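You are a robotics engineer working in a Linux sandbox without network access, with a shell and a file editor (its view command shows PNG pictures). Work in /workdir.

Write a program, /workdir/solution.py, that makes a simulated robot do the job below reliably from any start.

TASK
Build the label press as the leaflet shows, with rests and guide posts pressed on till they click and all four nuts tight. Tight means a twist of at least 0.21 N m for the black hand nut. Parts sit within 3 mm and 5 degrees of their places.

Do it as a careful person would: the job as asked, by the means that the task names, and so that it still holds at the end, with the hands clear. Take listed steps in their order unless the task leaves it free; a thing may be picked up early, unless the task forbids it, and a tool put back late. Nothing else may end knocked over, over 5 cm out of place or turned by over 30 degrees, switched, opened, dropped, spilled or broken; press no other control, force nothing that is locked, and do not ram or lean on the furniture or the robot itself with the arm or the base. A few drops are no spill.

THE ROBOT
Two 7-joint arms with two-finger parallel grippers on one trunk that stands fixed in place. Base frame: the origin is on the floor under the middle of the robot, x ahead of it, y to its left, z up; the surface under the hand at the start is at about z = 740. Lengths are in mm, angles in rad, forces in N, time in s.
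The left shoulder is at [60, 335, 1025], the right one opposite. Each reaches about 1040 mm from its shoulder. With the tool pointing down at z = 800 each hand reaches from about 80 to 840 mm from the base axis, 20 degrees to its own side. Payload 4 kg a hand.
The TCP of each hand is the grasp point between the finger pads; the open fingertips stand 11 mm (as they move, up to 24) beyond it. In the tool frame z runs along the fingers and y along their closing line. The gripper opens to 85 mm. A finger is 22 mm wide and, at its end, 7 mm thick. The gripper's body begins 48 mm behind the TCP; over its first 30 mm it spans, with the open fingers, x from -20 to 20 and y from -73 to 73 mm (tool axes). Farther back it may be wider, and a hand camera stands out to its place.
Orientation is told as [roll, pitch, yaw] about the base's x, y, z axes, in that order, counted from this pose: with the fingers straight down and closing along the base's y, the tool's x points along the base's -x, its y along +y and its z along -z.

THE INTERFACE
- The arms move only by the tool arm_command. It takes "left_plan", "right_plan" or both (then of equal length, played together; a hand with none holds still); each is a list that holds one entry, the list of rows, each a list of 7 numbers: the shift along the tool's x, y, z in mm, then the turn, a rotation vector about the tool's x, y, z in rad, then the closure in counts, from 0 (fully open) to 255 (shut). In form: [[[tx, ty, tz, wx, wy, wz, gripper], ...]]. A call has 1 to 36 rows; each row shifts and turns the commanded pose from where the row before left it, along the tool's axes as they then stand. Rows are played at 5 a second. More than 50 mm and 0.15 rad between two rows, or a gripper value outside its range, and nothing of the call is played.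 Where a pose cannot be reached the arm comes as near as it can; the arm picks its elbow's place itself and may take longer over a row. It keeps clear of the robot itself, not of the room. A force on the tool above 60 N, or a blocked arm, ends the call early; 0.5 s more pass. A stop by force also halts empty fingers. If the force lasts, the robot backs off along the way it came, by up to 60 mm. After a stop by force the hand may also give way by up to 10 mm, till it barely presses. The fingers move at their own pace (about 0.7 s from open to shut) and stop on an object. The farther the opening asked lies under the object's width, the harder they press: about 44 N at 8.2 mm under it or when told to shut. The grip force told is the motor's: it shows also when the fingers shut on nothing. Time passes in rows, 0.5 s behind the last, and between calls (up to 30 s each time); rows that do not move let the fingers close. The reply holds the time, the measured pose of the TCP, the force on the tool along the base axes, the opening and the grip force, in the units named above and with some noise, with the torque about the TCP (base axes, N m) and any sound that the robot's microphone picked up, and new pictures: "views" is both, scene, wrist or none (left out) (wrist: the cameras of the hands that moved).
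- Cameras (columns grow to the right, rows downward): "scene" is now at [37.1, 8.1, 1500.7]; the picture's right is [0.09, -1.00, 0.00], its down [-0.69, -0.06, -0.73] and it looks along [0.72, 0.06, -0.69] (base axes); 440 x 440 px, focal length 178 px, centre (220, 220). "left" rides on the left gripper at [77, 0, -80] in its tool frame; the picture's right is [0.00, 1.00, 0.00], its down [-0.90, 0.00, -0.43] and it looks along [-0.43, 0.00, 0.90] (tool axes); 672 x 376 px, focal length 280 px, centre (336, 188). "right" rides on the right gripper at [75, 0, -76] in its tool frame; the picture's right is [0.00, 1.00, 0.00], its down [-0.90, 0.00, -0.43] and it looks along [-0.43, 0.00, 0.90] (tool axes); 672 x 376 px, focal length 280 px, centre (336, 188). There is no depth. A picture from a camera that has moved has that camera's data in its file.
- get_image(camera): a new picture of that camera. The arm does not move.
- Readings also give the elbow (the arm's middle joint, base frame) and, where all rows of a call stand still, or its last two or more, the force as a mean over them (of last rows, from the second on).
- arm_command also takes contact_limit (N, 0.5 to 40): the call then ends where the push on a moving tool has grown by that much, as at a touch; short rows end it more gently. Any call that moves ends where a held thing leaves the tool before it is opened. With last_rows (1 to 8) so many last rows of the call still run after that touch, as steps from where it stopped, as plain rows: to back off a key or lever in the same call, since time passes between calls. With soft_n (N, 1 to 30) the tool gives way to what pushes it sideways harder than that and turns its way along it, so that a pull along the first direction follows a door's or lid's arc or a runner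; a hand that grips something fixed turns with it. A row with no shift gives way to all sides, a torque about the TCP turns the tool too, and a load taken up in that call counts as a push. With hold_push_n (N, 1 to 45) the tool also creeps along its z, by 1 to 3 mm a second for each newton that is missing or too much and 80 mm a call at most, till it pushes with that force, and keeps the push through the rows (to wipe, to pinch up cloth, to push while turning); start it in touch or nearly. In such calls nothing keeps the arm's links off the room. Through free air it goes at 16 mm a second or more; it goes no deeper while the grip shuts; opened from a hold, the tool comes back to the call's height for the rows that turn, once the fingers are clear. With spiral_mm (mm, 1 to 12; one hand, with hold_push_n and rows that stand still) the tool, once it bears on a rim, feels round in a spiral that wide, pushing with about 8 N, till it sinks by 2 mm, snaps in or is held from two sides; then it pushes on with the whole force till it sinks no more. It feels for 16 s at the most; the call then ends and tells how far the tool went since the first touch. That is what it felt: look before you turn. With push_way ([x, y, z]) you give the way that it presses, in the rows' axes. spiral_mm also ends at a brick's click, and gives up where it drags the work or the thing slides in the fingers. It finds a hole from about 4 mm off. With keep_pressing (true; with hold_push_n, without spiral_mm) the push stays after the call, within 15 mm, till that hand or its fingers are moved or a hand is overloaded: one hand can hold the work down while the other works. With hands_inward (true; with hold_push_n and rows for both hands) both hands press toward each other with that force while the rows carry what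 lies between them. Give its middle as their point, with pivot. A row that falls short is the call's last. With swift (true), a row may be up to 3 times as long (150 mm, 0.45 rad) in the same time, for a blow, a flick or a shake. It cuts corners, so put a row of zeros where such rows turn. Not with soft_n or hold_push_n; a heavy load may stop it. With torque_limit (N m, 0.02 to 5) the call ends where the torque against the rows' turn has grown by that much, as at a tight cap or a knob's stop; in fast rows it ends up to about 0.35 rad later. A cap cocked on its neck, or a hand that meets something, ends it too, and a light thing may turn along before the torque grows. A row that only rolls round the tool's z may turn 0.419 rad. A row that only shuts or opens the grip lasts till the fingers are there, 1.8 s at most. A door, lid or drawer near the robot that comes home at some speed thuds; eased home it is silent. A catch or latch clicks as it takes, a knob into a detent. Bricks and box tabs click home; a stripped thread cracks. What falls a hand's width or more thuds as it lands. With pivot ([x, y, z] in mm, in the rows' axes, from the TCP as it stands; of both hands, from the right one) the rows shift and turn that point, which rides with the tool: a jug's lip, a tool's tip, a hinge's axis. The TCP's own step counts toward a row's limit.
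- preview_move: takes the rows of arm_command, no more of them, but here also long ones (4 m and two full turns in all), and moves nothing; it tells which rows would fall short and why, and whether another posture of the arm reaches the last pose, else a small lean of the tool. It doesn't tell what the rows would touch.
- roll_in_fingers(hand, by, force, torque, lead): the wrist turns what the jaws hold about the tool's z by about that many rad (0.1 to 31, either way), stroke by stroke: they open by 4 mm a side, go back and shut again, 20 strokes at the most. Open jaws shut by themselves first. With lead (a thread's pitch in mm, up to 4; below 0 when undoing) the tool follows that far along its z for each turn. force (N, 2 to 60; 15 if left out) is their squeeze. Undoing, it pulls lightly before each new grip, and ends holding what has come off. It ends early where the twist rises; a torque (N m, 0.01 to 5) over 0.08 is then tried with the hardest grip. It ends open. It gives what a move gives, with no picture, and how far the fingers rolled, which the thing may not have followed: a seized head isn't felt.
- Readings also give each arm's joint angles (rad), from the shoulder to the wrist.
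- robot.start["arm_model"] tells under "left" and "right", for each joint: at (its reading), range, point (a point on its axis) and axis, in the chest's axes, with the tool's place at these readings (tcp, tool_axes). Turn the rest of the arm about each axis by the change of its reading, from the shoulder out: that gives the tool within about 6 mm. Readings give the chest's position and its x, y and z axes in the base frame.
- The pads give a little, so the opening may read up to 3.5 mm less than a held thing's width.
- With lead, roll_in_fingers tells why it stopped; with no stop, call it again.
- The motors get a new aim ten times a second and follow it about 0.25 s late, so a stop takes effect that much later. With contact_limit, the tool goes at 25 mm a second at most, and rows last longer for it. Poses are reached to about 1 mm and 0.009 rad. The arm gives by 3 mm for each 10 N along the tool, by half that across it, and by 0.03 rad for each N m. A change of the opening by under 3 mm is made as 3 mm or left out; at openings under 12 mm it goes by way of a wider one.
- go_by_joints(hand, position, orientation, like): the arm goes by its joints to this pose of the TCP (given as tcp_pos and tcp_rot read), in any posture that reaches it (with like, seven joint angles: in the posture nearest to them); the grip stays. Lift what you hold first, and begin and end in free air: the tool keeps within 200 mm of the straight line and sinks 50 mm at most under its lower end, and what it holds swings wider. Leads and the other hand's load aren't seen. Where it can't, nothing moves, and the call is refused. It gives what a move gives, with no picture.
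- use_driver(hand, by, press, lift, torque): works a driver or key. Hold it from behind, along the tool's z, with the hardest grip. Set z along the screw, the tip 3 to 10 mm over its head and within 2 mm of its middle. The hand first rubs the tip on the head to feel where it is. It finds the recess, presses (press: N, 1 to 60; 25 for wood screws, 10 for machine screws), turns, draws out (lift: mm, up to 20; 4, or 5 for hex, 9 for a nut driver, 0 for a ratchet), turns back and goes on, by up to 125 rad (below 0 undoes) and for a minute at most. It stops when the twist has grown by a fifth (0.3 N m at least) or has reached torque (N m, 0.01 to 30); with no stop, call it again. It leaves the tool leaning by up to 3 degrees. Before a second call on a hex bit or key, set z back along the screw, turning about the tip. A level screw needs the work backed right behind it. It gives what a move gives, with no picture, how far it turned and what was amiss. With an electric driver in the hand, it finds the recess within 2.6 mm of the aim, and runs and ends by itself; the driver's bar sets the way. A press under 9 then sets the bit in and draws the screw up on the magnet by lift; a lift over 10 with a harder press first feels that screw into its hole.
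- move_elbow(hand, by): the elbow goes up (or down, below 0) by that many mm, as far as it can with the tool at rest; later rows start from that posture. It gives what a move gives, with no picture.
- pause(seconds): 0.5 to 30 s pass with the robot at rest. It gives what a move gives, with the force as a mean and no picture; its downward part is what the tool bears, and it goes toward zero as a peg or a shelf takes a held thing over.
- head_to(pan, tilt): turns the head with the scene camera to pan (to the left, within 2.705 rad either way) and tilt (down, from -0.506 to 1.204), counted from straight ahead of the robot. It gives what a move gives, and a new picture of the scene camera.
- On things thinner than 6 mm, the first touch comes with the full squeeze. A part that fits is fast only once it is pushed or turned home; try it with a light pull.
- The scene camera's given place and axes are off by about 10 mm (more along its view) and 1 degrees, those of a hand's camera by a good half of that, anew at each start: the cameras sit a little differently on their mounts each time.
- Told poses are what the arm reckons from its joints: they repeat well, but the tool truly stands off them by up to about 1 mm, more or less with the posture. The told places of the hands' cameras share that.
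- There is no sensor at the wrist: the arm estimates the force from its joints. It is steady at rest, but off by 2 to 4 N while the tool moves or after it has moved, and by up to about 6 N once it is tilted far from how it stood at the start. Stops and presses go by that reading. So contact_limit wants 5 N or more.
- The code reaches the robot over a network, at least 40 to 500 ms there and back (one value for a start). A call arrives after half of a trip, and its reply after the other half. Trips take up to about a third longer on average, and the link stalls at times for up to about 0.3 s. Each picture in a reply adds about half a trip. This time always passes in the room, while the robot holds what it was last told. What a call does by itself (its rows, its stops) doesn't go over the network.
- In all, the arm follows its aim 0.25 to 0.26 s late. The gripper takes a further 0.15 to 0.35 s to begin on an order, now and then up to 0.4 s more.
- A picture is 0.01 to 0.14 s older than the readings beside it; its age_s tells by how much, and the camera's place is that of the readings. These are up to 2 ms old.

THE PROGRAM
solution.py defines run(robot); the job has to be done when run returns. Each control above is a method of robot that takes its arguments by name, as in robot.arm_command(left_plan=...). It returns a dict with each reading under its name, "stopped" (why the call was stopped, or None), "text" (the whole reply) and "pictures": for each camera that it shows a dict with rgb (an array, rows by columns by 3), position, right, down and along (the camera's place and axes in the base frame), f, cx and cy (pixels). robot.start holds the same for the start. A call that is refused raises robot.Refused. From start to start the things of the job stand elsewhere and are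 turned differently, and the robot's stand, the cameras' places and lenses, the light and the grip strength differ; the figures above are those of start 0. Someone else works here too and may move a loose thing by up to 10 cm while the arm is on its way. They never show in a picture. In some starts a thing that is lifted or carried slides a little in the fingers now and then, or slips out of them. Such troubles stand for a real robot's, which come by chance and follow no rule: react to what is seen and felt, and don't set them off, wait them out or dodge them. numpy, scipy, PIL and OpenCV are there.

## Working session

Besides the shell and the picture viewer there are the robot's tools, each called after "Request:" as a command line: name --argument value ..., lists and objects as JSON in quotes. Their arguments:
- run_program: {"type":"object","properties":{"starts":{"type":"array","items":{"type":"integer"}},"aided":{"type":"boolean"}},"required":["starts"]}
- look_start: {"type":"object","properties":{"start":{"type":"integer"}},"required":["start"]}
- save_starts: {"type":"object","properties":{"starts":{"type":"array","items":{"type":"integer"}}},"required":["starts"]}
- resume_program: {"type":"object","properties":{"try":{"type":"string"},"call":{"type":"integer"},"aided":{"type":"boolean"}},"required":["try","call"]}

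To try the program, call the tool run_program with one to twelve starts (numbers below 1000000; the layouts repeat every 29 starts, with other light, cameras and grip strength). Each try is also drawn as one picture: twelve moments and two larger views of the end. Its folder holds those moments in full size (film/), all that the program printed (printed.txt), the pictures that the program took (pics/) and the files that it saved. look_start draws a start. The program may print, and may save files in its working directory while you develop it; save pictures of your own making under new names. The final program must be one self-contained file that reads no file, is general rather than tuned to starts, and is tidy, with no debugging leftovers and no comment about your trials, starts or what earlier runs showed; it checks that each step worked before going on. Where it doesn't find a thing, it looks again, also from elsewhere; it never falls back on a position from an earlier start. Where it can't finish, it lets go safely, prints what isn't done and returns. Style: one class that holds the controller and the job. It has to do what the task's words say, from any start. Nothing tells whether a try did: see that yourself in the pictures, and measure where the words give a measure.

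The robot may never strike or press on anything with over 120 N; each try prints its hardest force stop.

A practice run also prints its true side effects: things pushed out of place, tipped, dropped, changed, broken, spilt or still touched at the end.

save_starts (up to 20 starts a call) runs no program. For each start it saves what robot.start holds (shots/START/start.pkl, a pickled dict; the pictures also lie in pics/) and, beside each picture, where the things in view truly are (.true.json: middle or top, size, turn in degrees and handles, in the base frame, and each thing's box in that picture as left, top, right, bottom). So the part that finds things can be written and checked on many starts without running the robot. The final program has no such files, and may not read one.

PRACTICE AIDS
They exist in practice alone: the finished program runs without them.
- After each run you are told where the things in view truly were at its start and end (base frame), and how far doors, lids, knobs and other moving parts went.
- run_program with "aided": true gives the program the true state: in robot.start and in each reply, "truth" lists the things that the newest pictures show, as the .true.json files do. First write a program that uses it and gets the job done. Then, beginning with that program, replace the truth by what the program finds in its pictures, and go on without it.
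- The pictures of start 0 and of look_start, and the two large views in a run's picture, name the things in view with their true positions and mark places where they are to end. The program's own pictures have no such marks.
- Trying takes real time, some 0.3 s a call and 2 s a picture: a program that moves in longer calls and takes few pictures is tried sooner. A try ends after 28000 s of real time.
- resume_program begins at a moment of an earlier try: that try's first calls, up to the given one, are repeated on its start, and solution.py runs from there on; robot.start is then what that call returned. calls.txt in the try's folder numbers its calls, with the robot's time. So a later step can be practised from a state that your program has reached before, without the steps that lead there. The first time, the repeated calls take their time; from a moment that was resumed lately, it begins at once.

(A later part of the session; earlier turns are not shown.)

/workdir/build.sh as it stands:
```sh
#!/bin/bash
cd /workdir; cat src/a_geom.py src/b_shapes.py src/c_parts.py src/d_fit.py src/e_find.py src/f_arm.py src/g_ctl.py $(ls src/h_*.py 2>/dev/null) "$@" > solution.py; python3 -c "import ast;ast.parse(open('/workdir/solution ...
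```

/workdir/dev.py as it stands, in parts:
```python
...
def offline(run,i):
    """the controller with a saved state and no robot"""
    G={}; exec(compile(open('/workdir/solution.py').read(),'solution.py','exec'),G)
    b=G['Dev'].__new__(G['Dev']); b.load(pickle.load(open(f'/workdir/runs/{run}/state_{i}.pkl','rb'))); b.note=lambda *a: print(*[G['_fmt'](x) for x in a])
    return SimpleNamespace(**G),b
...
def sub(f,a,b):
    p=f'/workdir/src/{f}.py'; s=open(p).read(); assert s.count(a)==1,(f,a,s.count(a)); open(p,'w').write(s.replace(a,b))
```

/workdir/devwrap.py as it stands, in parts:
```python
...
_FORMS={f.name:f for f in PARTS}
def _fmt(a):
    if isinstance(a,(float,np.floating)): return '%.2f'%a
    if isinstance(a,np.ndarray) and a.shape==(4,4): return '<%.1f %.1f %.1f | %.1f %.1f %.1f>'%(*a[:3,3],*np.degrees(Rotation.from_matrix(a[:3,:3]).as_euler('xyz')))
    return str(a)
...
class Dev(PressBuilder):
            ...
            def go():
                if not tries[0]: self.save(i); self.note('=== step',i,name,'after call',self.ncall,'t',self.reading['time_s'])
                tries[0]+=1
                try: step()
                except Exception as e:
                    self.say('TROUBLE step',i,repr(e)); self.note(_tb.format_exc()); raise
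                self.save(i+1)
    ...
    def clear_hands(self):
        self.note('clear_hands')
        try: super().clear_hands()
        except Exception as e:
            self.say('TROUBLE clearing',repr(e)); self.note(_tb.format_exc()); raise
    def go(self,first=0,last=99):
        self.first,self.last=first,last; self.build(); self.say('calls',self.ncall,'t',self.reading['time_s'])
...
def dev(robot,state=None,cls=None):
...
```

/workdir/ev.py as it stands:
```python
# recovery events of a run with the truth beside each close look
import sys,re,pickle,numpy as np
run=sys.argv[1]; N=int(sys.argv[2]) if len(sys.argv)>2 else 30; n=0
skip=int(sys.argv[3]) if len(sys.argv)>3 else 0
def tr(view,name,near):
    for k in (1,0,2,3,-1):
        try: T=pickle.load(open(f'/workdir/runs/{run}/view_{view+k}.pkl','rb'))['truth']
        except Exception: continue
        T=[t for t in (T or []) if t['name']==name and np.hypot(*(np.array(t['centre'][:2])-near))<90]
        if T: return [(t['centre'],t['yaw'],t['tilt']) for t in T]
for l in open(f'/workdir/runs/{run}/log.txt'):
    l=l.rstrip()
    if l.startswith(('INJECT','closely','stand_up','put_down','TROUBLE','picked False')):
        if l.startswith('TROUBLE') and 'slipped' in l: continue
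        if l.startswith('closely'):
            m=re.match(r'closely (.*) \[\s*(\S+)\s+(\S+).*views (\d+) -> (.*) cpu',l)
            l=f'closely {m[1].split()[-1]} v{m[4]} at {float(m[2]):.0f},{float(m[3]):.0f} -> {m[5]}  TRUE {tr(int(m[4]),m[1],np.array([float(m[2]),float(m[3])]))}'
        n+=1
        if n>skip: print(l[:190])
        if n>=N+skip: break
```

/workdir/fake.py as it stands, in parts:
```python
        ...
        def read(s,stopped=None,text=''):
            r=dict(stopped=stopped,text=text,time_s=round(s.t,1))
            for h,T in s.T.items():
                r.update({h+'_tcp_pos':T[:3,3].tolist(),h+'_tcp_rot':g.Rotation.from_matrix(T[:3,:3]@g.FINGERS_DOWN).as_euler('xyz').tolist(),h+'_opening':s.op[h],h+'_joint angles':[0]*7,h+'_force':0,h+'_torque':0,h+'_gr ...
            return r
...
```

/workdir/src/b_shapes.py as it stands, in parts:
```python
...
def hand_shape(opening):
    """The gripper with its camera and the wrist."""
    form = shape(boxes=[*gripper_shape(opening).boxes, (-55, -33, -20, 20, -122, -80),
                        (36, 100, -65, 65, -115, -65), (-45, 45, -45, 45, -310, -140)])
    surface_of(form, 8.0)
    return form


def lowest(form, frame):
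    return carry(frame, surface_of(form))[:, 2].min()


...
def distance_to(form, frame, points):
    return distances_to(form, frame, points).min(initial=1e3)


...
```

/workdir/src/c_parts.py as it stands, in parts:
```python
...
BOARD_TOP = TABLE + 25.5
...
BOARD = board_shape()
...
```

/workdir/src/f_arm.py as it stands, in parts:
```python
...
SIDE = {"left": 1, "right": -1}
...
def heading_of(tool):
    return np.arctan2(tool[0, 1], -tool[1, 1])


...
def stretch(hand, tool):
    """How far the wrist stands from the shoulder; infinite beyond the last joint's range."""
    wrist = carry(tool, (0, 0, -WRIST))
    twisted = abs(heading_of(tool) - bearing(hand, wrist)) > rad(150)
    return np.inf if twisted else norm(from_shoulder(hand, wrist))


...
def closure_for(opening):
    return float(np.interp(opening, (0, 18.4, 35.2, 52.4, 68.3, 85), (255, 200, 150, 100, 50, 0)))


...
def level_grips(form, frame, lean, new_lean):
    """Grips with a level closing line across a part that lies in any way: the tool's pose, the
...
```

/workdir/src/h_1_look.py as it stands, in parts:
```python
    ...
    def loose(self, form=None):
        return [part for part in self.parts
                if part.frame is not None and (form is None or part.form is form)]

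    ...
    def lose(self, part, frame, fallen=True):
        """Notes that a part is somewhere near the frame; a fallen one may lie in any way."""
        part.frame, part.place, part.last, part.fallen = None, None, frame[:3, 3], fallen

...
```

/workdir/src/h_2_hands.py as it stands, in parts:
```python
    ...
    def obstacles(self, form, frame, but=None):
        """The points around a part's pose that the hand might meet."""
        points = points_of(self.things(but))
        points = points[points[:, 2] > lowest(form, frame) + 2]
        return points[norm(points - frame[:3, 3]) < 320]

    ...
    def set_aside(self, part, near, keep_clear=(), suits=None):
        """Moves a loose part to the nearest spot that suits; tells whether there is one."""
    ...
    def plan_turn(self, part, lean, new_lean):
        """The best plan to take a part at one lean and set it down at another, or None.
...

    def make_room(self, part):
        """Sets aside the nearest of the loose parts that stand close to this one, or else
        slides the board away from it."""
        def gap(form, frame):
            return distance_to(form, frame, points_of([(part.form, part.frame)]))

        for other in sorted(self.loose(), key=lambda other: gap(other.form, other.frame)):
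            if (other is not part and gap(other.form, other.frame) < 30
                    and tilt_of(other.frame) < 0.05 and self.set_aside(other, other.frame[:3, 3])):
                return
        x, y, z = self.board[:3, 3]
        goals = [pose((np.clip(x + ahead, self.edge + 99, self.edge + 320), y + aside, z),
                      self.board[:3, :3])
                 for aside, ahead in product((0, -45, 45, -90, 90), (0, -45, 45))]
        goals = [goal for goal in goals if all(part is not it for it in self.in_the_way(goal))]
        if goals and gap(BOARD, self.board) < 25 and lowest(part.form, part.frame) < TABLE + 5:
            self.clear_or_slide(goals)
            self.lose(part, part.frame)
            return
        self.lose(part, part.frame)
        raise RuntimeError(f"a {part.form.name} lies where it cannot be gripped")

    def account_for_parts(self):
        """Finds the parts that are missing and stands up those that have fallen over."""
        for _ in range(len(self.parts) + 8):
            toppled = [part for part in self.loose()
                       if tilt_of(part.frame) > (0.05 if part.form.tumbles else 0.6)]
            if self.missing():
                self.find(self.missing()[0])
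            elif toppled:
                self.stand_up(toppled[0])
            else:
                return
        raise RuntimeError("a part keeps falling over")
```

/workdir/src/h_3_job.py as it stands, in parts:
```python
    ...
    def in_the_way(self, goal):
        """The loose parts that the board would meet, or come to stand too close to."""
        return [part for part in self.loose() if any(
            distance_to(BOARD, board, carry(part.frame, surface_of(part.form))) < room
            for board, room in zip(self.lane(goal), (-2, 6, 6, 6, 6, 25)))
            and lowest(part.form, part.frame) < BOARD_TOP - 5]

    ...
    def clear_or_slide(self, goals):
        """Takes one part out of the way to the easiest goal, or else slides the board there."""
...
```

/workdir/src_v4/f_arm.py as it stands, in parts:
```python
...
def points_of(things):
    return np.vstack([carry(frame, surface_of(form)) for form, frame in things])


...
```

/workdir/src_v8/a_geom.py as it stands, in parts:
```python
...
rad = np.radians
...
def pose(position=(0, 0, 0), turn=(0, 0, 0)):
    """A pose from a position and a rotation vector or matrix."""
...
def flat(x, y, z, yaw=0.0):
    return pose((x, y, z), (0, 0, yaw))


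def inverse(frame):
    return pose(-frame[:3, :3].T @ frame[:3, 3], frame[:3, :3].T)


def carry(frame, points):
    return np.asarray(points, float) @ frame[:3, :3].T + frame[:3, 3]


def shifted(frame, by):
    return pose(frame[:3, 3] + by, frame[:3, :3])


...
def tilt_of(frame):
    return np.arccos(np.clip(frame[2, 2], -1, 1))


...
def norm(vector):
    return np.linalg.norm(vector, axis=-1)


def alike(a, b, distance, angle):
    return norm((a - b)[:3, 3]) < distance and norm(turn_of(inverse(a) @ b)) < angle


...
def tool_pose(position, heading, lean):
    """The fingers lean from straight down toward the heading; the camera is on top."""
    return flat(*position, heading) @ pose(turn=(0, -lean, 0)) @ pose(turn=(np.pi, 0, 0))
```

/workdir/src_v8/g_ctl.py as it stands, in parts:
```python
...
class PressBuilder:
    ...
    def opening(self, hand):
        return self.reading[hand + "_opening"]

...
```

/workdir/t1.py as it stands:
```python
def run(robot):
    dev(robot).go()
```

```bash
cd /workdir && cat > /tmp/x.py <<'EOF'
import sys; sys.path.insert(0,'/workdir')
from dev import sub
sub('f_arm','''    for heading, aside in product(headings, (0, -0.15, 0.15, -0.3, 0.3)):
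''','''    for heading, aside, depth in product(headings, (0, -0.15, 0.15, -0.3, 0.3), (5, -1)):
''')
sub('f_arm','''        tool = tool_pose(carry(level, (off, *centre[1:])), heading, lean) @ pose((0, 0, 5 - tip))
''','''        tool = tool_pose(carry(level, (off, *centre[1:])), heading, lean)
        tool = tool @ pose((0, 0, depth - tip))
''')
sub('f_arm','yield tool, width, abs(aside)','yield tool, width, abs(aside) + (depth < 0)')
EOF
python3 /tmp/x.py; ./build.sh devwrap.py t1.py; cat > /tmp/y.py <<'EOF'
import sys; sys.path.insert(0,'/workdir')
from dev import *
import time
g,b=offline('039_start193',4)
b.misses=0; b.chance=np.random.default_rng(0)
p=min(b.loose(g.POST),key=lambda p:norm(p.frame[:2,3]-(660,-226)))
p.frame=pose((729.7,94.9,774.9),Rotation.from_euler('xyz',[90,80.5,77.5],degrees=True).as_matrix())
for leans in [*g.QUARTER_TURNS]+[(l,l) for l in (*g.LEANS,rad(50),0)]:
    t=time.time(); P=b.plan_turn(p,*leans)
    print(np.degrees(leans),P and (P.hand,P.width,P.opening,P.cost,g._fmt(p.frame@P.tool)),round(time.time()-t,1))
    for hand in SIDE if 0 else ():
        pass
here=b.obstacles(g.POST,p.frame,p)
for lean in (0,rad(12),rad(25)):
  for tool,w,a in g.level_grips(g.POST,p.frame,lean,lean):
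    print(round(np.degrees(lean)),round(np.degrees(g.heading_of(tool))),round(w),a,'low',round(g.lowest(g.hand_shape(round(w+8)),tool)-765.5,1),'room',round(g.distance_to(g.hand_shape(round(w+8)),tool,here),1),[round(g.stretch(h,tool),0) for h in g.SIDE]) if g.distance_to(g.hand_shape(round(w+8)),tool,here)>-1 else None
EOF
python3 /tmp/y.py
```

```text
[-25.  65.] None 0.0
[ 65. -25.] None 0.0
[25. 25.] None 0.1
[35. 35.] None 0.1
[12. 12.] None 0.0
[50. 50.] None 0.2
[0. 0.] None 0.0
0 -102 30 1 low 11.3 room 2.3 [np.float64(731.0), np.float64(811.0)]
0 -102 30 1.15 low 11.3 room 2.3 [np.float64(731.0), np.float64(813.0)]
0 -102 30 1.15 low 11.3 room 2.3 [np.float64(732.0), np.float64(809.0)]
0 -102 30 0.3 low 5.3 room 0.8 [np.float64(730.0), np.float64(814.0)]
0 -102 30 1.3 low 11.3 room 2.4 [np.float64(731.0), np.float64(815.0)]
0 -102 30 1.3 low 11.3 room 2.3 [np.float64(732.0), np.float64(807.0)]
0 78 30 1 low 11.3 room 2.3 [np.float64(731.0), np.float64(811.0)]
0 78 30 1.15 low 11.3 room 2.3 [np.float64(732.0), np.float64(809.0)]
0 78 30 1.15 low 11.3 room 2.3 [np.float64(731.0), np.float64(813.0)]
0 78 30 1.3 low 11.3 room 2.3 [np.float64(732.0), np.float64(807.0)]
0 78 30 0.3 low 5.3 room 0.8 [np.float64(730.0), np.float64(814.0)]
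0 78 30 1.3 low 11.3 room 2.4 [np.float64(731.0), np.float64(815.0)]
12 -102 30 1 low 9.0 room 3.6 [np.float64(725.0), np.float64(860.0)]
12 -102 30 1.15 low 9.0 room 4.1 [np.float64(725.0), np.float64(862.0)]
12 -102 30 1.15 low 9.0 room 3.0 [np.float64(725.0), np.float64(858.0)]
12 -102 30 0.3 low 3.1 room 0.5 [np.float64(724.0), np.float64(863.0)]
12 -102 30 1.3 low 9.0 room 2.4 [np.float64(725.0), np.float64(856.0)]
12 78 30 1 low 9.0 room 0.1 [np.float64(742.0), np.float64(763.0)]
12 78 30 1.15 low 9.0 room 0.1 [np.float64(743.0), np.float64(761.0)]
12 78 30 1.15 low 9.0 room 0.1 [np.float64(742.0), np.float64(765.0)]
12 78 30 0.3 low 3.1 room 0.6 [np.float64(740.0), np.float64(767.0)]
12 78 30 1.3 low 9.0 room 0.6 [np.float64(741.0), np.float64(767.0)]
25 -102 30 0 low 2.7 room 0.4 [np.float64(724.0), np.float64(910.0)]
25 -102 30 1 low 6.5 room 4.8 [np.float64(725.0), np.float64(913.0)]
25 -102 30 0.15 low 2.7 room 1.6 [np.float64(724.0), np.float64(913.0)]
25 -102 30 0.15 low 2.7 room -0.5 [np.float64(724.0), np.float64(908.0)]
25 -102 30 1.15 low 6.5 room 3.6 [np.float64(724.0), np.float64(910.0)]
25 -102 30 0.3 low 2.7 room 2.8 [np.float64(725.0), np.float64(915.0)]
25 -102 30 1.3 low 6.5 room 2.4 [np.float64(724.0), np.float64(908.0)]
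25 78 30 0.3 low 2.7 room 0.6 [np.float64(756.0), np.float64(721.0)]
25 78 30 1.3 low 6.5 room -0.1 [np.float64(757.0), np.float64(720.0)]
```

```bash
cd /workdir && cp src_v8/f_arm.py /tmp/f_old.py && cat > /tmp/x.py <<'EOF'
import sys; sys.path.insert(0,'/workdir')
from dev import sub
sub('f_arm','''    for heading, aside, depth in product(headings, (0, -0.15, 0.15, -0.3, 0.3), (5, -1)):
''','''    for heading, aside in product(headings, (0, -0.15, 0.15, -0.3, 0.3)):
''')
sub('f_arm','''        tool = tool_pose(carry(level, (off, *centre[1:])), heading, lean)
        tool = tool @ pose((0, 0, depth - tip))
''','''        tool = tool_pose(carry(level, (off, *centre[1:])), heading, lean) @ pose((0, 0, 5 - tip))
''')
sub('f_arm','yield tool, width, abs(aside) + (depth < 0)','yield tool, width, abs(aside)')
s=open('/workdir/src/h_2_hands.py').read()
a=s.index('    def make_room'); b=s.index('    def account_for_parts')
new='''    def make_room(self, part):
        """Sets aside the nearest of the loose parts that stand close to this one. Or else it
        slides the board: away from the part, or closer by if the part lies on it."""
        def gap(form, frame):
            return distance_to(form, frame, points_of([(part.form, part.frame)]))

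        for other in sorted(self.loose(), key=lambda other: gap(other.form, other.frame)):
            if (other is not part and gap(other.form, other.frame) < 30
                    and tilt_of(other.frame) < 0.05 and self.set_aside(other, other.frame[:3, 3])):
                return
        board, frame = self.board, part.frame
        rides = lowest(part.form, frame) > BOARD_TOP - 5
        nearest, farthest = self.edge - board[0, 3] + (99, 320)
        goals = [shifted(board, (np.clip(x, nearest, farthest), y, 0)) for y, x
                 in product((0, -45, 45, -90, 90), [nearest] if rides else (0, -45, 45))]
        goals = [goal for goal in goals if gap(BOARD, board) < 40 and not alike(goal, board, 20, 1)
                 and all(other is not part for other in self.in_the_way(goal))]
        if goals:
            self.clear_or_slide(goals)
        self.lose(part, self.board @ inverse(board) @ frame if rides else frame)
        if not goals:
            raise RuntimeError(f"a {part.form.name} lies where it cannot be gripped")

'''
open('/workdir/src/h_2_hands.py','w').write(s[:a]+new+s[b:])
EOF
python3 /tmp/x.py; diff /tmp/f_old.py src/f_arm.py; awk 'length>100' src/*.py; grep -n 'clear_hands' -B8 runs/039_start178/log.txt | grep '#' | head -3;  grep -n 'INJECT' -A1 runs/039_start1{78,87,93}/log.txt | cut -c1-150
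```

```text
124c124
<     within = 55 + opening / 2 if camera_high else 320
---
>     within = 110 if camera_high else 320
runs/039_start178/log.txt:52:INJECT white platen row 9 of 22
runs/039_start178/log.txt-53-  #41 110.2 r 12 [691.   98.1 830.3] hd 77 err [ 0.4 -0.6 -0. ] [ 0.  -0.   0.3] F [0.5, 1.0, 0.6] T [-0.16, -0.05, 0.05]
--
runs/039_start187/log.txt:52:INJECT white platen row 10 of 23
runs/039_start187/log.txt-53-  #41 99.9 r 13 [667.4  69.5 831. ] hd 88 err [ 0.2 -0.   0.8] [-0.2 -0.  -0.1] F [-1.5, -0.5, -0.1] T [0.18, -0.28, -0.2
--
runs/039_start193/log.txt:76:INJECT red rubber rest row 14 of 21
runs/039_start193/log.txt-77-  #55 146.3 l 17 [685.8  89.4 826.5] hd -29 err [-0.  -0.6 -0.9] [ 0.4  0.1 -0.2] F [-0.4, 1.8, 4.7] T [-0.19, 0.45, 0.23
--
runs/039_start193/log.txt:153:INJECT red rubber rest row 21 of 30
runs/039_start193/log.txt-154-  #98 254.5 l 24 [684.8  -1.2 826.7] hd -26 err [-0.3  0.3 -1.4] [ 0.4 -0.   0.3] F [2.6, 0.3, 4.0] T [-0.1, 0.74, 0.24]
--
runs/039_start193/log.txt:231:INJECT white guide post row 20 of 27
runs/039_start193/log.txt-232-  #142 372.2 l 23 [707.2 134.9 837.1] hd -13 err [-1.8 -0.4  0.8] [-0.  -0.3  0. ] F [2.2, 1.4, 5.4] T [-0.17, 0.78, 0.1
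```

```bash
cd /workdir && cat > /tmp/x.py <<'EOF'
import sys; sys.path.insert(0,'/workdir')
from dev import sub
sub('h_2_hands','''        goals = [shifted(board, (np.clip(x, nearest, farthest), y, 0)) for y, x
                 in product((0, -45, 45, -90, 90), [nearest] if rides else (0, -45, 45))]
''','''        shifts = [(nearest, 0)] if rides else product((0, -45, 45), (0, -45, 45, -90, 90))
        goals = [shifted(board, (np.clip(x, nearest, farthest), y, 0)) for x, y in shifts]
''')
EOF
python3 /tmp/x.py; cat > mkmulti.py <<'EOF'
# several resumed cases in one build; picked by the robot's time
import sys,base64
def build(cases):
    s='CASES=[\n'
    for run,step,last,call,t,form,near,at in cases:
        raw=base64.b64encode(open(f'/workdir/runs/{run}/state_{step}.pkl','rb').read())
        s+=f'({t},{step},{last},{call},{form!r},{near},{at},{raw!r}),\n'
    s+=''']
def run(robot):
    t,step,last,call,form,near,at,raw=min(CASES,key=lambda c:abs(c[0]-robot.start['time_s']))
    b=dev(robot,raw); b.aim={x:b.tool(x) for x in SIDE}; b.ncall=call
    for h in SIDE: b.closure[h]=closure_for(b.opening(h))
    p=min(b.loose(_FORMS[form]),key=lambda p:norm(p.frame[:2,3]-near)); b.lose(p,flat(*at))
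    b.clear_hands(); b.go(step,last)
'''
    open('/workdir/t_res.py','w').write(s)
if __name__=='__main__':
    build([('039_start178',1,3,41,110.2,'white platen',(588,220),(692,105,805)),
           ('039_start187',1,3,41,99.9,'white platen',(576,227),(667,75,805)),
           ('039_start193',4,7,142,372.2,'white guide post',(660,-226),(707,135,805)),
           ('039_start191',14,14,620,1799.2,'brass strip',(600,250),(665,135,841))])
EOF
python3 mkmulti.py && ./build.sh devwrap.py t_res.py; grep -n 'view 15[0-2]' -A3 runs/039_start191/log.txt | cut -c1-200 | tail -8; sed -n '40,43p' runs/039_start178/calls.txt | cut -c1-150
```

```text
963-  board <608.3 -1.2 765.4 | 0.1 0.0 0.6> share 0.83 625.80
964-check True views 1 0.95 [-0.49  0.15  0.39] [ 0.18 -0.02  0.3 ]
965-=== step 14 fit a brass strip after call 614 t 1784.60
--
968:  #616 view 152 left
969-  #617 1790.7 l 4 [631.1 449.  809. ] hd -0 err [-0.2 -0.5  0.1] [ 0.   0.  -0.4] F [-0.5, 0.6, -0.6] T [0.09, -0.14, 0.01] op 35.2/0.0 J [-0.4  0.7 -0.1  1.8 -0.2  0.2  0.5] 
970-  #618 1793.8 l 12 [631.4 448.8 769. ] hd -0 err [ 0.1 -0.7  0.1] [0.  0.  0.1] F [-1.7, 3.6, -1.3] T [-0.44, -0.41, -0.06] op 35.2/0.1 J [-0.4  0.8 -0.1  1.8 -0.2  0.1  0.5] 
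971-  touch 10 left 0.13
40 106.8 s arm_command
41 110.2 s arm_command
42 111.6 s arm_command
43 113.4 s arm_command
```

Request:
resume_program --try "039_start178" --call 41 --aided true

```text
start 178: the program ran to its end; ended at 495 s after 154 calls; force stops 0; side effects: none; picture: runs/040_start178/film.png
truly, at the start (base frame, mm): press board middle [800.0, 18.0, 776.0], turned -96.0 degrees; white platen middle [586.0, 222.0, 745.0], turned -111.0 degrees; hinge bar middle [871.0, -331.0, 759.0], turned -87.0 degrees; printing screen middle [784.0, 298.0, 750.0], turned -92.0 degrees; brass strip middle [581.0, 22.0, 745.0], turned -90.0 degrees; blue bearing block middle [761.0, -220.0, 750.0], turned -89.0 degrees; yellow bearing top middle [758.0, -313.0, 747.0], turned -93.0 degrees; blue bearing block middle [716.0, -269.0, 750.0], turned -97.0 degrees; yellow bearing top middle [738.0, -393.0, 747.0], turned -62.0 degrees; red rubber rest middle [541.0, 306.0, 746.0], turned -79.0 degrees; red rubber rest middle [577.0, 362.0, 746.0], turned -83.0 degrees; white guide post middle [621.0, 134.0, 755.0], turned -81.0 degrees; white guide post middle [700.0, -175.0, 755.0], turned -94.0 degrees; black hand nut middle [644.0, -202.0, 748.0], turned -112.0 degrees; black hand nut middle [570.0, -215.0, 748.0], turned -117.0 degrees; black hand nut middle [543.0, -296.0, 748.0], turned -85.0 degrees
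truly, at the end (base frame, mm): press board middle [640.0, 1.0, 776.0], turned -89.0 degrees; white platen middle [610.0, 0.0, 771.0], turned -90.0 degrees; hinge bar middle [871.0, -331.0, 759.0], turned -87.0 degrees; printing screen middle [784.0, 298.0, 750.0], turned -92.0 degrees; brass strip middle [635.0, 275.0, 745.0], turned -90.0 degrees; blue bearing block middle [761.0, -220.0, 750.0], turned -89.0 degrees; yellow bearing top middle [758.0, -313.0, 747.0], turned -93.0 degrees; blue bearing block middle [716.0, -269.0, 750.0], turned -97.0 degrees; yellow bearing top middle [738.0, -393.0, 747.0], turned -62.0 degrees; red rubber rest middle [546.0, -60.0, 772.0], turned -108.0 degrees; red rubber rest middle [545.0, 60.0, 772.0], turned -109.0 degrees; white guide post middle [561.0, 201.0, 755.0], turned -82.0 degrees; white guide post middle [700.0, -175.0, 755.0], turned -94.0 degrees; black hand nut middle [644.0, -202.0, 748.0], turned -112.0 degrees; black hand nut middle [570.0, -215.0, 748.0], turned -117.0 degrees; black hand nut middle [543.0, -296.0, 748.0], turned -85.0 degrees
The press is built.
calls 195 t 494.60
```

Request:
resume_program --try "039_start187" --call 41 --aided true

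```text
start 187: the program ran to its end; ended at 466 s after 153 calls; force stops 0; side effects: none; picture: runs/041_start187/film.png
truly, at the start (base frame, mm): press board middle [756.0, -17.0, 776.0], turned -88.0 degrees; white platen middle [576.0, 227.0, 745.0], turned -100.0 degrees; hinge bar middle [886.0, -324.0, 759.0], turned -67.0 degrees; printing screen middle [780.0, 291.0, 750.0], turned -98.0 degrees; brass strip middle [568.0, 6.0, 745.0], turned -98.0 degrees; blue bearing block middle [725.0, -195.0, 750.0], turned -72.0 degrees; yellow bearing top middle [739.0, -332.0, 747.0], turned -81.0 degrees; blue bearing block middle [718.0, -279.0, 750.0], turned -96.0 degrees; yellow bearing top middle [760.0, -394.0, 747.0], turned -88.0 degrees; red rubber rest middle [544.0, 311.0, 746.0], turned -79.0 degrees; red rubber rest middle [627.0, 429.0, 746.0], turned -128.0 degrees; white guide post middle [603.0, 129.0, 755.0], turned -85.0 degrees; white guide post middle [599.0, -136.0, 755.0], turned -74.0 degrees; black hand nut middle [627.0, -214.0, 748.0], turned -109.0 degrees; black hand nut middle [559.0, -189.0, 748.0], turned -83.0 degrees; black hand nut middle [563.0, -334.0, 748.0], turned -87.0 degrees
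truly, at the end (base frame, mm): press board middle [756.0, -17.0, 776.0], turned -88.0 degrees; white platen middle [726.0, -18.0, 771.0], turned -87.0 degrees; hinge bar middle [886.0, -324.0, 759.0], turned -67.0 degrees; printing screen middle [780.0, 291.0, 750.0], turned -98.0 degrees; brass strip middle [568.0, 6.0, 745.0], turned -98.0 degrees; blue bearing block middle [725.0, -195.0, 750.0], turned -72.0 degrees; yellow bearing top middle [739.0, -332.0, 747.0], turned -81.0 degrees; blue bearing block middle [718.0, -279.0, 750.0], turned -96.0 degrees; yellow bearing top middle [760.0, -394.0, 747.0], turned -88.0 degrees; red rubber rest middle [664.0, -81.0, 772.0], turned -166.0 degrees; white guide post middle [599.0, -136.0, 755.0], turned -74.0 degrees; black hand nut middle [627.0, -214.0, 748.0], turned -109.0 degrees; black hand nut middle [559.0, -189.0, 748.0], turned -83.0 degrees; black hand nut middle [563.0, -334.0, 748.0], turned -87.0 degrees; black hand nut middle [572.0, -399.0, 748.0], turned -52.0 degrees
solution.py:1829: UserWarning: Gimbal lock detected. Setting third angle to zero since it is not possible to uniquely determine all angles.
  with open('log.txt','a') as f: f.write(' '.join(_fmt(x) for x in a)+'\n')
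The press is built.
calls 194 t 466.20
```

Request:
resume_program --try "039_start193" --call 142 --aided true

```text
start 193: the program ran to its end; ended at 1001 s after 227 calls; force stops 0; side effects: none; picture: runs/042_start193/film.png
truly, at the start (base frame, mm): press board middle [786.0, 31.0, 776.0], turned -89.0 degrees; white platen middle [569.0, 227.0, 745.0], turned -75.0 degrees; hinge bar middle [855.0, -312.0, 759.0], turned -75.0 degrees; printing screen middle [788.0, 336.0, 750.0], turned -105.0 degrees; brass strip middle [581.0, -3.0, 745.0], turned -98.0 degrees; blue bearing block middle [739.0, -222.0, 750.0], turned -89.0 degrees; yellow bearing top middle [752.0, -293.0, 747.0], turned -78.0 degrees; blue bearing block middle [750.0, -159.0, 750.0], turned -91.0 degrees; yellow bearing top middle [727.0, -352.0, 747.0], turned -77.0 degrees; red rubber rest middle [613.0, 339.0, 746.0], turned -111.0 degrees; red rubber rest middle [633.0, 447.0, 746.0], turned -123.0 degrees; white guide post middle [623.0, 109.0, 755.0], turned -69.0 degrees; white guide post middle [662.0, -227.0, 755.0], turned -69.0 degrees; black hand nut middle [657.0, -182.0, 748.0], turned -91.0 degrees; black hand nut middle [585.0, -181.0, 748.0], turned -96.0 degrees; black hand nut middle [596.0, -251.0, 748.0], turned -107.0 degrees
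truly, at the end (base frame, mm): press board middle [640.0, 1.0, 776.0], turned -89.0 degrees; white platen middle [610.0, 0.0, 771.0], turned -89.0 degrees; hinge bar middle [855.0, -312.0, 759.0], turned -75.0 degrees; printing screen middle [788.0, 336.0, 750.0], turned -105.0 degrees; brass strip middle [561.0, 277.0, 745.0], turned -89.0 degrees; blue bearing block middle [723.0, 114.0, 776.0], turned -89.0 degrees; yellow bearing top middle [752.0, -293.0, 747.0], turned -78.0 degrees; blue bearing block middle [727.0, -109.0, 776.0], turned -89.0 degrees; yellow bearing top middle [727.0, -352.0, 747.0], turned -77.0 degrees; red rubber rest middle [546.0, -61.0, 772.0], turned -166.0 degrees; white guide post middle [572.0, -106.0, 781.0], turned -66.0 degrees; black hand nut middle [657.0, -182.0, 748.0], turned -91.0 degrees; black hand nut middle [585.0, -181.0, 748.0], turned -96.0 degrees; black hand nut middle [596.0, -251.0, 748.0], turned -107.0 degrees; black hand nut middle [607.0, -407.0, 748.0], turned -108.0 degrees
The press is built.
calls 369 t 1000.70
```

Request:
resume_program --try "039_start191" --call 620 --aided true

```text
start 191: the program ran to its end; ended at 1941 s after 55 calls; force stops 0; side effects: none; picture: runs/043_start191/film.png
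truly, at the start (base frame, mm): press board middle [735.0, -22.0, 776.0], turned -90.0 degrees; white platen middle [597.0, 250.0, 745.0], turned -81.0 degrees; hinge bar middle [873.0, -308.0, 759.0], turned -75.0 degrees; printing screen middle [792.0, 307.0, 750.0], turned -90.0 degrees; brass strip middle [545.0, 17.0, 745.0], turned -86.0 degrees; blue bearing block middle [727.0, -198.0, 750.0], turned -82.0 degrees; yellow bearing top middle [720.0, -332.0, 747.0], turned -85.0 degrees; blue bearing block middle [758.0, -268.0, 750.0], turned -114.0 degrees; yellow bearing top middle [727.0, -394.0, 747.0], turned -76.0 degrees; red rubber rest middle [594.0, 371.0, 746.0], turned -123.0 degrees; white guide post middle [556.0, 161.0, 755.0], turned -60.0 degrees; white guide post middle [661.0, -204.0, 755.0], turned -115.0 degrees; black hand nut middle [598.0, -193.0, 748.0], turned -103.0 degrees; black hand nut middle [654.0, -275.0, 748.0], turned -94.0 degrees; black hand nut middle [582.0, -289.0, 748.0], turned -74.0 degrees; black hand nut middle [612.0, -378.0, 748.0], turned -103.0 degrees
truly, at the end (base frame, mm): press board middle [608.0, -1.0, 776.0], turned -90.0 degrees; hinge bar middle [680.0, 0.0, 799.0], turned -90.0 degrees; printing screen middle [597.0, -1.0, 788.0], turned -89.0 degrees; brass strip middle [676.0, 1.0, 801.0], turned -89.0 degrees; blue bearing block middle [692.0, 111.0, 776.0], turned -89.0 degrees; yellow bearing top middle [692.0, 111.0, 793.0], turned -89.0 degrees; blue bearing block middle [694.0, -112.0, 776.0], turned -90.0 degrees; yellow bearing top middle [694.0, -112.0, 793.0], turned -89.0 degrees; white guide post middle [539.0, -107.0, 781.0], turned -136.0 degrees; black hand nut middle [715.0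, -112.0, 808.0], turned -129.0 degrees; black hand nut middle [713.0, 112.0, 808.0], turned -87.0 degrees; black hand nut middle [582.0, -289.0, 748.0], turned -74.0 degrees; black hand nut middle [612.0, -378.0, 748.0], turned -103.0 degrees
solution.py:1829: UserWarning: Gimbal lock detected. Setting third angle to zero since it is not possible to uniquely determine all angles.
  with open('log.txt','a') as f: f.write(' '.join(_fmt(x) for x in a)+'\n')
The press is built.
calls 675 t 1941.30
```

```bash
cd /workdir; for r in 040_start178 041_start187 042_start193 043_start191; do echo == $r; python3 ev.py $r 30; done
```

```text
== 040_start178
closely platen v18 at 659,111 -> <660.4 128.4 740.0 | 0.0 0.0 -8.7>  TRUE [([661.0, 129.0, 745.0], -99.0, 0)]
stand_up white platen <660.4 128.4 740.0 | 0.0 0.0 -8.7>
put_down white guide post <585.0 150.0 740.0 | 0.0 0.0 0.0> left w 19 tool <569.8 154.3 770.9 | 179.5 -35.0 -14.8>
stand_up white platen <660.2 128.7 739.7 | 0.0 0.0 -8.7>
closely platen v28 at 661,129 -> <660.2 128.4 740.0 | 0.0 0.0 171.3>  TRUE [([661.0, 129.0, 745.0], -99.0, 0)]
put_down white platen <610.0 450.0 740.0 | 0.0 0.0 -90.0> left w 56 tool <607.8 450.0 765.9 | -179.9 -25.0 -0.3>
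put_down brass strip <635.0 275.0 740.0 | 0.0 0.0 0.0> left w 19 tool <635.1 279.1 770.1 | 179.9 -24.7 -90.0>
put_down white guide post <560.0 200.0 740.0 | 0.0 0.0 0.0> right w 19 tool <556.5 196.6 771.2 | 179.9 -24.9 44.8>
== 041_start187
closely platen v18 at 613,115 -> <615.3 113.6 758.3 | -6.5 -28.5 -20.1>  TRUE [([614.0, 115.0, 763.0], -113.0, 30)]
closely post v23 at 582,136 -> <583.4 135.5 740.0 | 0.0 0.0 -116.9>  TRUE [([583.0, 136.0, 755.0], -96.0, 0)]
stand_up white platen <615.5 113.9 758.3 | -6.5 -28.5 -20.1>
closely platen v28 at 615,114 -> <619.2 110.6 768.0 | -19.8 -90.0 0.0>  TRUE [([615.0, 113.0, 768.0], -110.0, 90)]
stand_up white platen <619.2 110.6 768.0 | -19.8 -90.0 0.0>
put_down white platen <635.0 -350.0 768.0 | -170.0 -90.0 0.0> right w 9.00 tool <643.4 -370.9 786.4 | 179.6 -25.1 -79.7>
closely platen v34 at 674,-343 -> <674.8 -343.1 740.0 | -0.0 0.0 9.8>  TRUE [([675.0, -343.0, 745.0], 100.0, 180)]
stand_up white platen <674.8 -343.1 740.0 | -0.0 0.0 9.8>
put_down white platen <610.0 -500.0 740.0 | 0.0 0.0 90.0> right w 56.00 tool <640.0 -500.0 762.2 | 180.0 -0.2 0.0>
closely platen v40 at 611,-500 -> <610.6 -500.7 740.0 | 0.0 0.0 90.8>  TRUE None
== 042_start193
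closely post v41 at 714,141 -> <729.0 95.2 775.0 | 90.0 -52.4 77.5>  TRUE [([744.0, 92.0, 776.0], -105.0, 90)]
stand_up white guide post <729.0 95.2 775.0 | 90.0 -52.4 77.5>
put_down brass strip <560.0 275.0 740.0 | 0.0 0.0 -180.0> right w 19 tool <559.9 270.2 769.6 | 179.8 -24.9 90.3>
closely post v48 at 736,93 -> <728.8 95.0 775.0 | 90.0 -38.3 77.5>  TRUE [([744.0, 92.0, 776.0], -105.0, 90)]
stand_up white guide post <728.8 95.0 775.0 | 90.0 -38.3 77.5>
put_down white guide post <635.0 225.0 740.0 | 0.0 0.0 0.0> right w 19 tool <631.2 221.3 772.0 | 179.9 -25.5 45.1>
closely post v55 at 736,93 -> <728.9 95.0 775.0 | 90.0 -80.7 77.4>  TRUE [([744.0, 92.0, 776.0], -105.0, 90)]
stand_up white guide post <728.9 95.0 775.0 | 90.0 -80.7 77.4>
closely post v63 at 561,92 -> <553.0 93.0 775.0 | 90.0 -63.5 77.7>  TRUE [([568.0, 90.0, 776.0], -107.0, 90)]
stand_up white guide post <553.0 93.0 775.0 | 90.0 -63.5 77.7>
put_down white guide post <635.0 350.0 749.5 | 90.0 -63.5 180.0> left w 30.00 tool <617.2 364.9 765.6 | -179.8 -50.1 -0.1>
closely post v69 at 632,358 -> <632.4 349.7 749.5 | -90.0 -80.9 -0.2>  TRUE [([633.0, 365.0, 750.0], 0.0, 90)]
stand_up white guide post <632.4 349.7 749.5 | -90.0 -80.9 -0.2>
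put_down white guide post <635.0 375.0 740.0 | 0.0 0.0 -170.9> left w 18.95 tool <614.6 375.0 762.0 | -180.0 -65.0 -0.0>
closely post v75 at 636,375 -> <635.9 374.7 740.0 | 0.0 0.0 39.7>  TRUE [([636.0, 375.0, 755.0], -13.0, 0)]
put_down blue bearing block <810.0 -100.0 740.0 | 0.0 0.0 -90.0> right w 66 tool <808.0 -100.1 764.0 | -179.8 -25.0 0.0>
== 043_start191
closely strip v153 at 666,169 -> <666.8 164.1 749.5 | -80.6 90.0 0.0>  TRUE [([667.0, 169.0, 749.0], -9.0, 90)]
stand_up brass strip <666.8 164.1 749.5 | -80.6 90.0 0.0>
put_down brass strip <610.0 325.0 749.5 | -10.0 90.0 0.0> left w 9.30 tool <613.0 334.3 769.8 | -179.8 -24.8 -79.8>
closely strip v159 at 628,328 -> <627.0 328.4 740.0 | 0.0 0.0 -169.8>  TRUE [([627.0, 329.0, 745.0], -80.0, 180)]
```

```bash
cd /workdir && cat > /tmp/x.py <<'EOF'
import sys; sys.path.insert(0,'/workdir')
from dev import sub
sub('h_3_job','''            except (RuntimeError, self.robot.Refused) as error:
                trouble = error
''','''            except (RuntimeError, self.robot.Refused) as error:
                print(f"A mishap: {error}.")
                trouble = error
''')
EOF
python3 /tmp/x.py; ./build.sh devwrap.py t1.py && python3 fake.py 7 '(3,9,14)' | tail -6; rm -rf src_v9; cp -r src src_v9; ./build.sh; awk 'length>100' solution.py; wc solution.py; python3 -m pyflakes solution.py 2>&1 | head; tail -50 solution.py; cp solution.py final_a.py
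```

```text
A mishap: the blue bearing block slipped out of the fingers.
TROUBLE step 11 RuntimeError('the black hand nut slipped out of the fingers')
A mishap: the black hand nut slipped out of the fingers.
The press is built.
calls 393 t 589.60
cpu 37 carries 23
 1813 11107 89290 solution.py
python3.13: No module named pyflakes
        if self.held:
            plan = self.held
            now = self.tool(plan.hand) @ plan.held
            for spot in self.free_spots(plan.part, now[:3, 3], [now]):
                if awkwardness(plan.hand, spot @ inverse(plan.held), plan.opening,
                               self.obstacles(plan.part.form, spot, plan.part)) < np.inf:
                    self.put_down(plan, spot)
                    self.lose(plan.part, spot)
                    break
        for hand in SIDE:
            if self.aim[hand][2, 3] < 900:
                self.let_go(hand, self.opening(hand) + 10, 50)
        self.park(*SIDE)

    def attempt(self, step):
        """Does a step; after a mishap it clears the hands, looks at the board and tries again."""
        for number in range(6):
            try:
                if number:
                    self.clear_hands()
                if number and self.board is not None:
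                    self.see_board(self.look_at("left", self.board[:3, 3], 290, rad(-20)), (), 110)
                return step()
            except (RuntimeError, self.robot.Refused) as error:
                print(f"A mishap: {error}.")
                trouble = error
        raise trouble

    def steps(self):
        return [("look over the table", self.survey),
                *((f"fit a {step[0].name}", partial(self.fit_part, *step)) for step in STEPS),
                ("slide the press back", lambda: self.move_board([self.board_home]))]

    def build(self):
        steps = self.steps()
        try:
            while steps:
                self.attempt(steps[0][1])
                steps.pop(0)
            print("The press is built.")
        except Exception as error:
            print(f"Stopped: {error}. Not done: {', '.join(name for name, _ in steps)}.")
        try:
            self.attempt(self.clear_hands)
        except Exception as error:
            print(f"The hands could not be taken clear: {error}.")


def run(robot):
    PressBuilder(robot).build()
```

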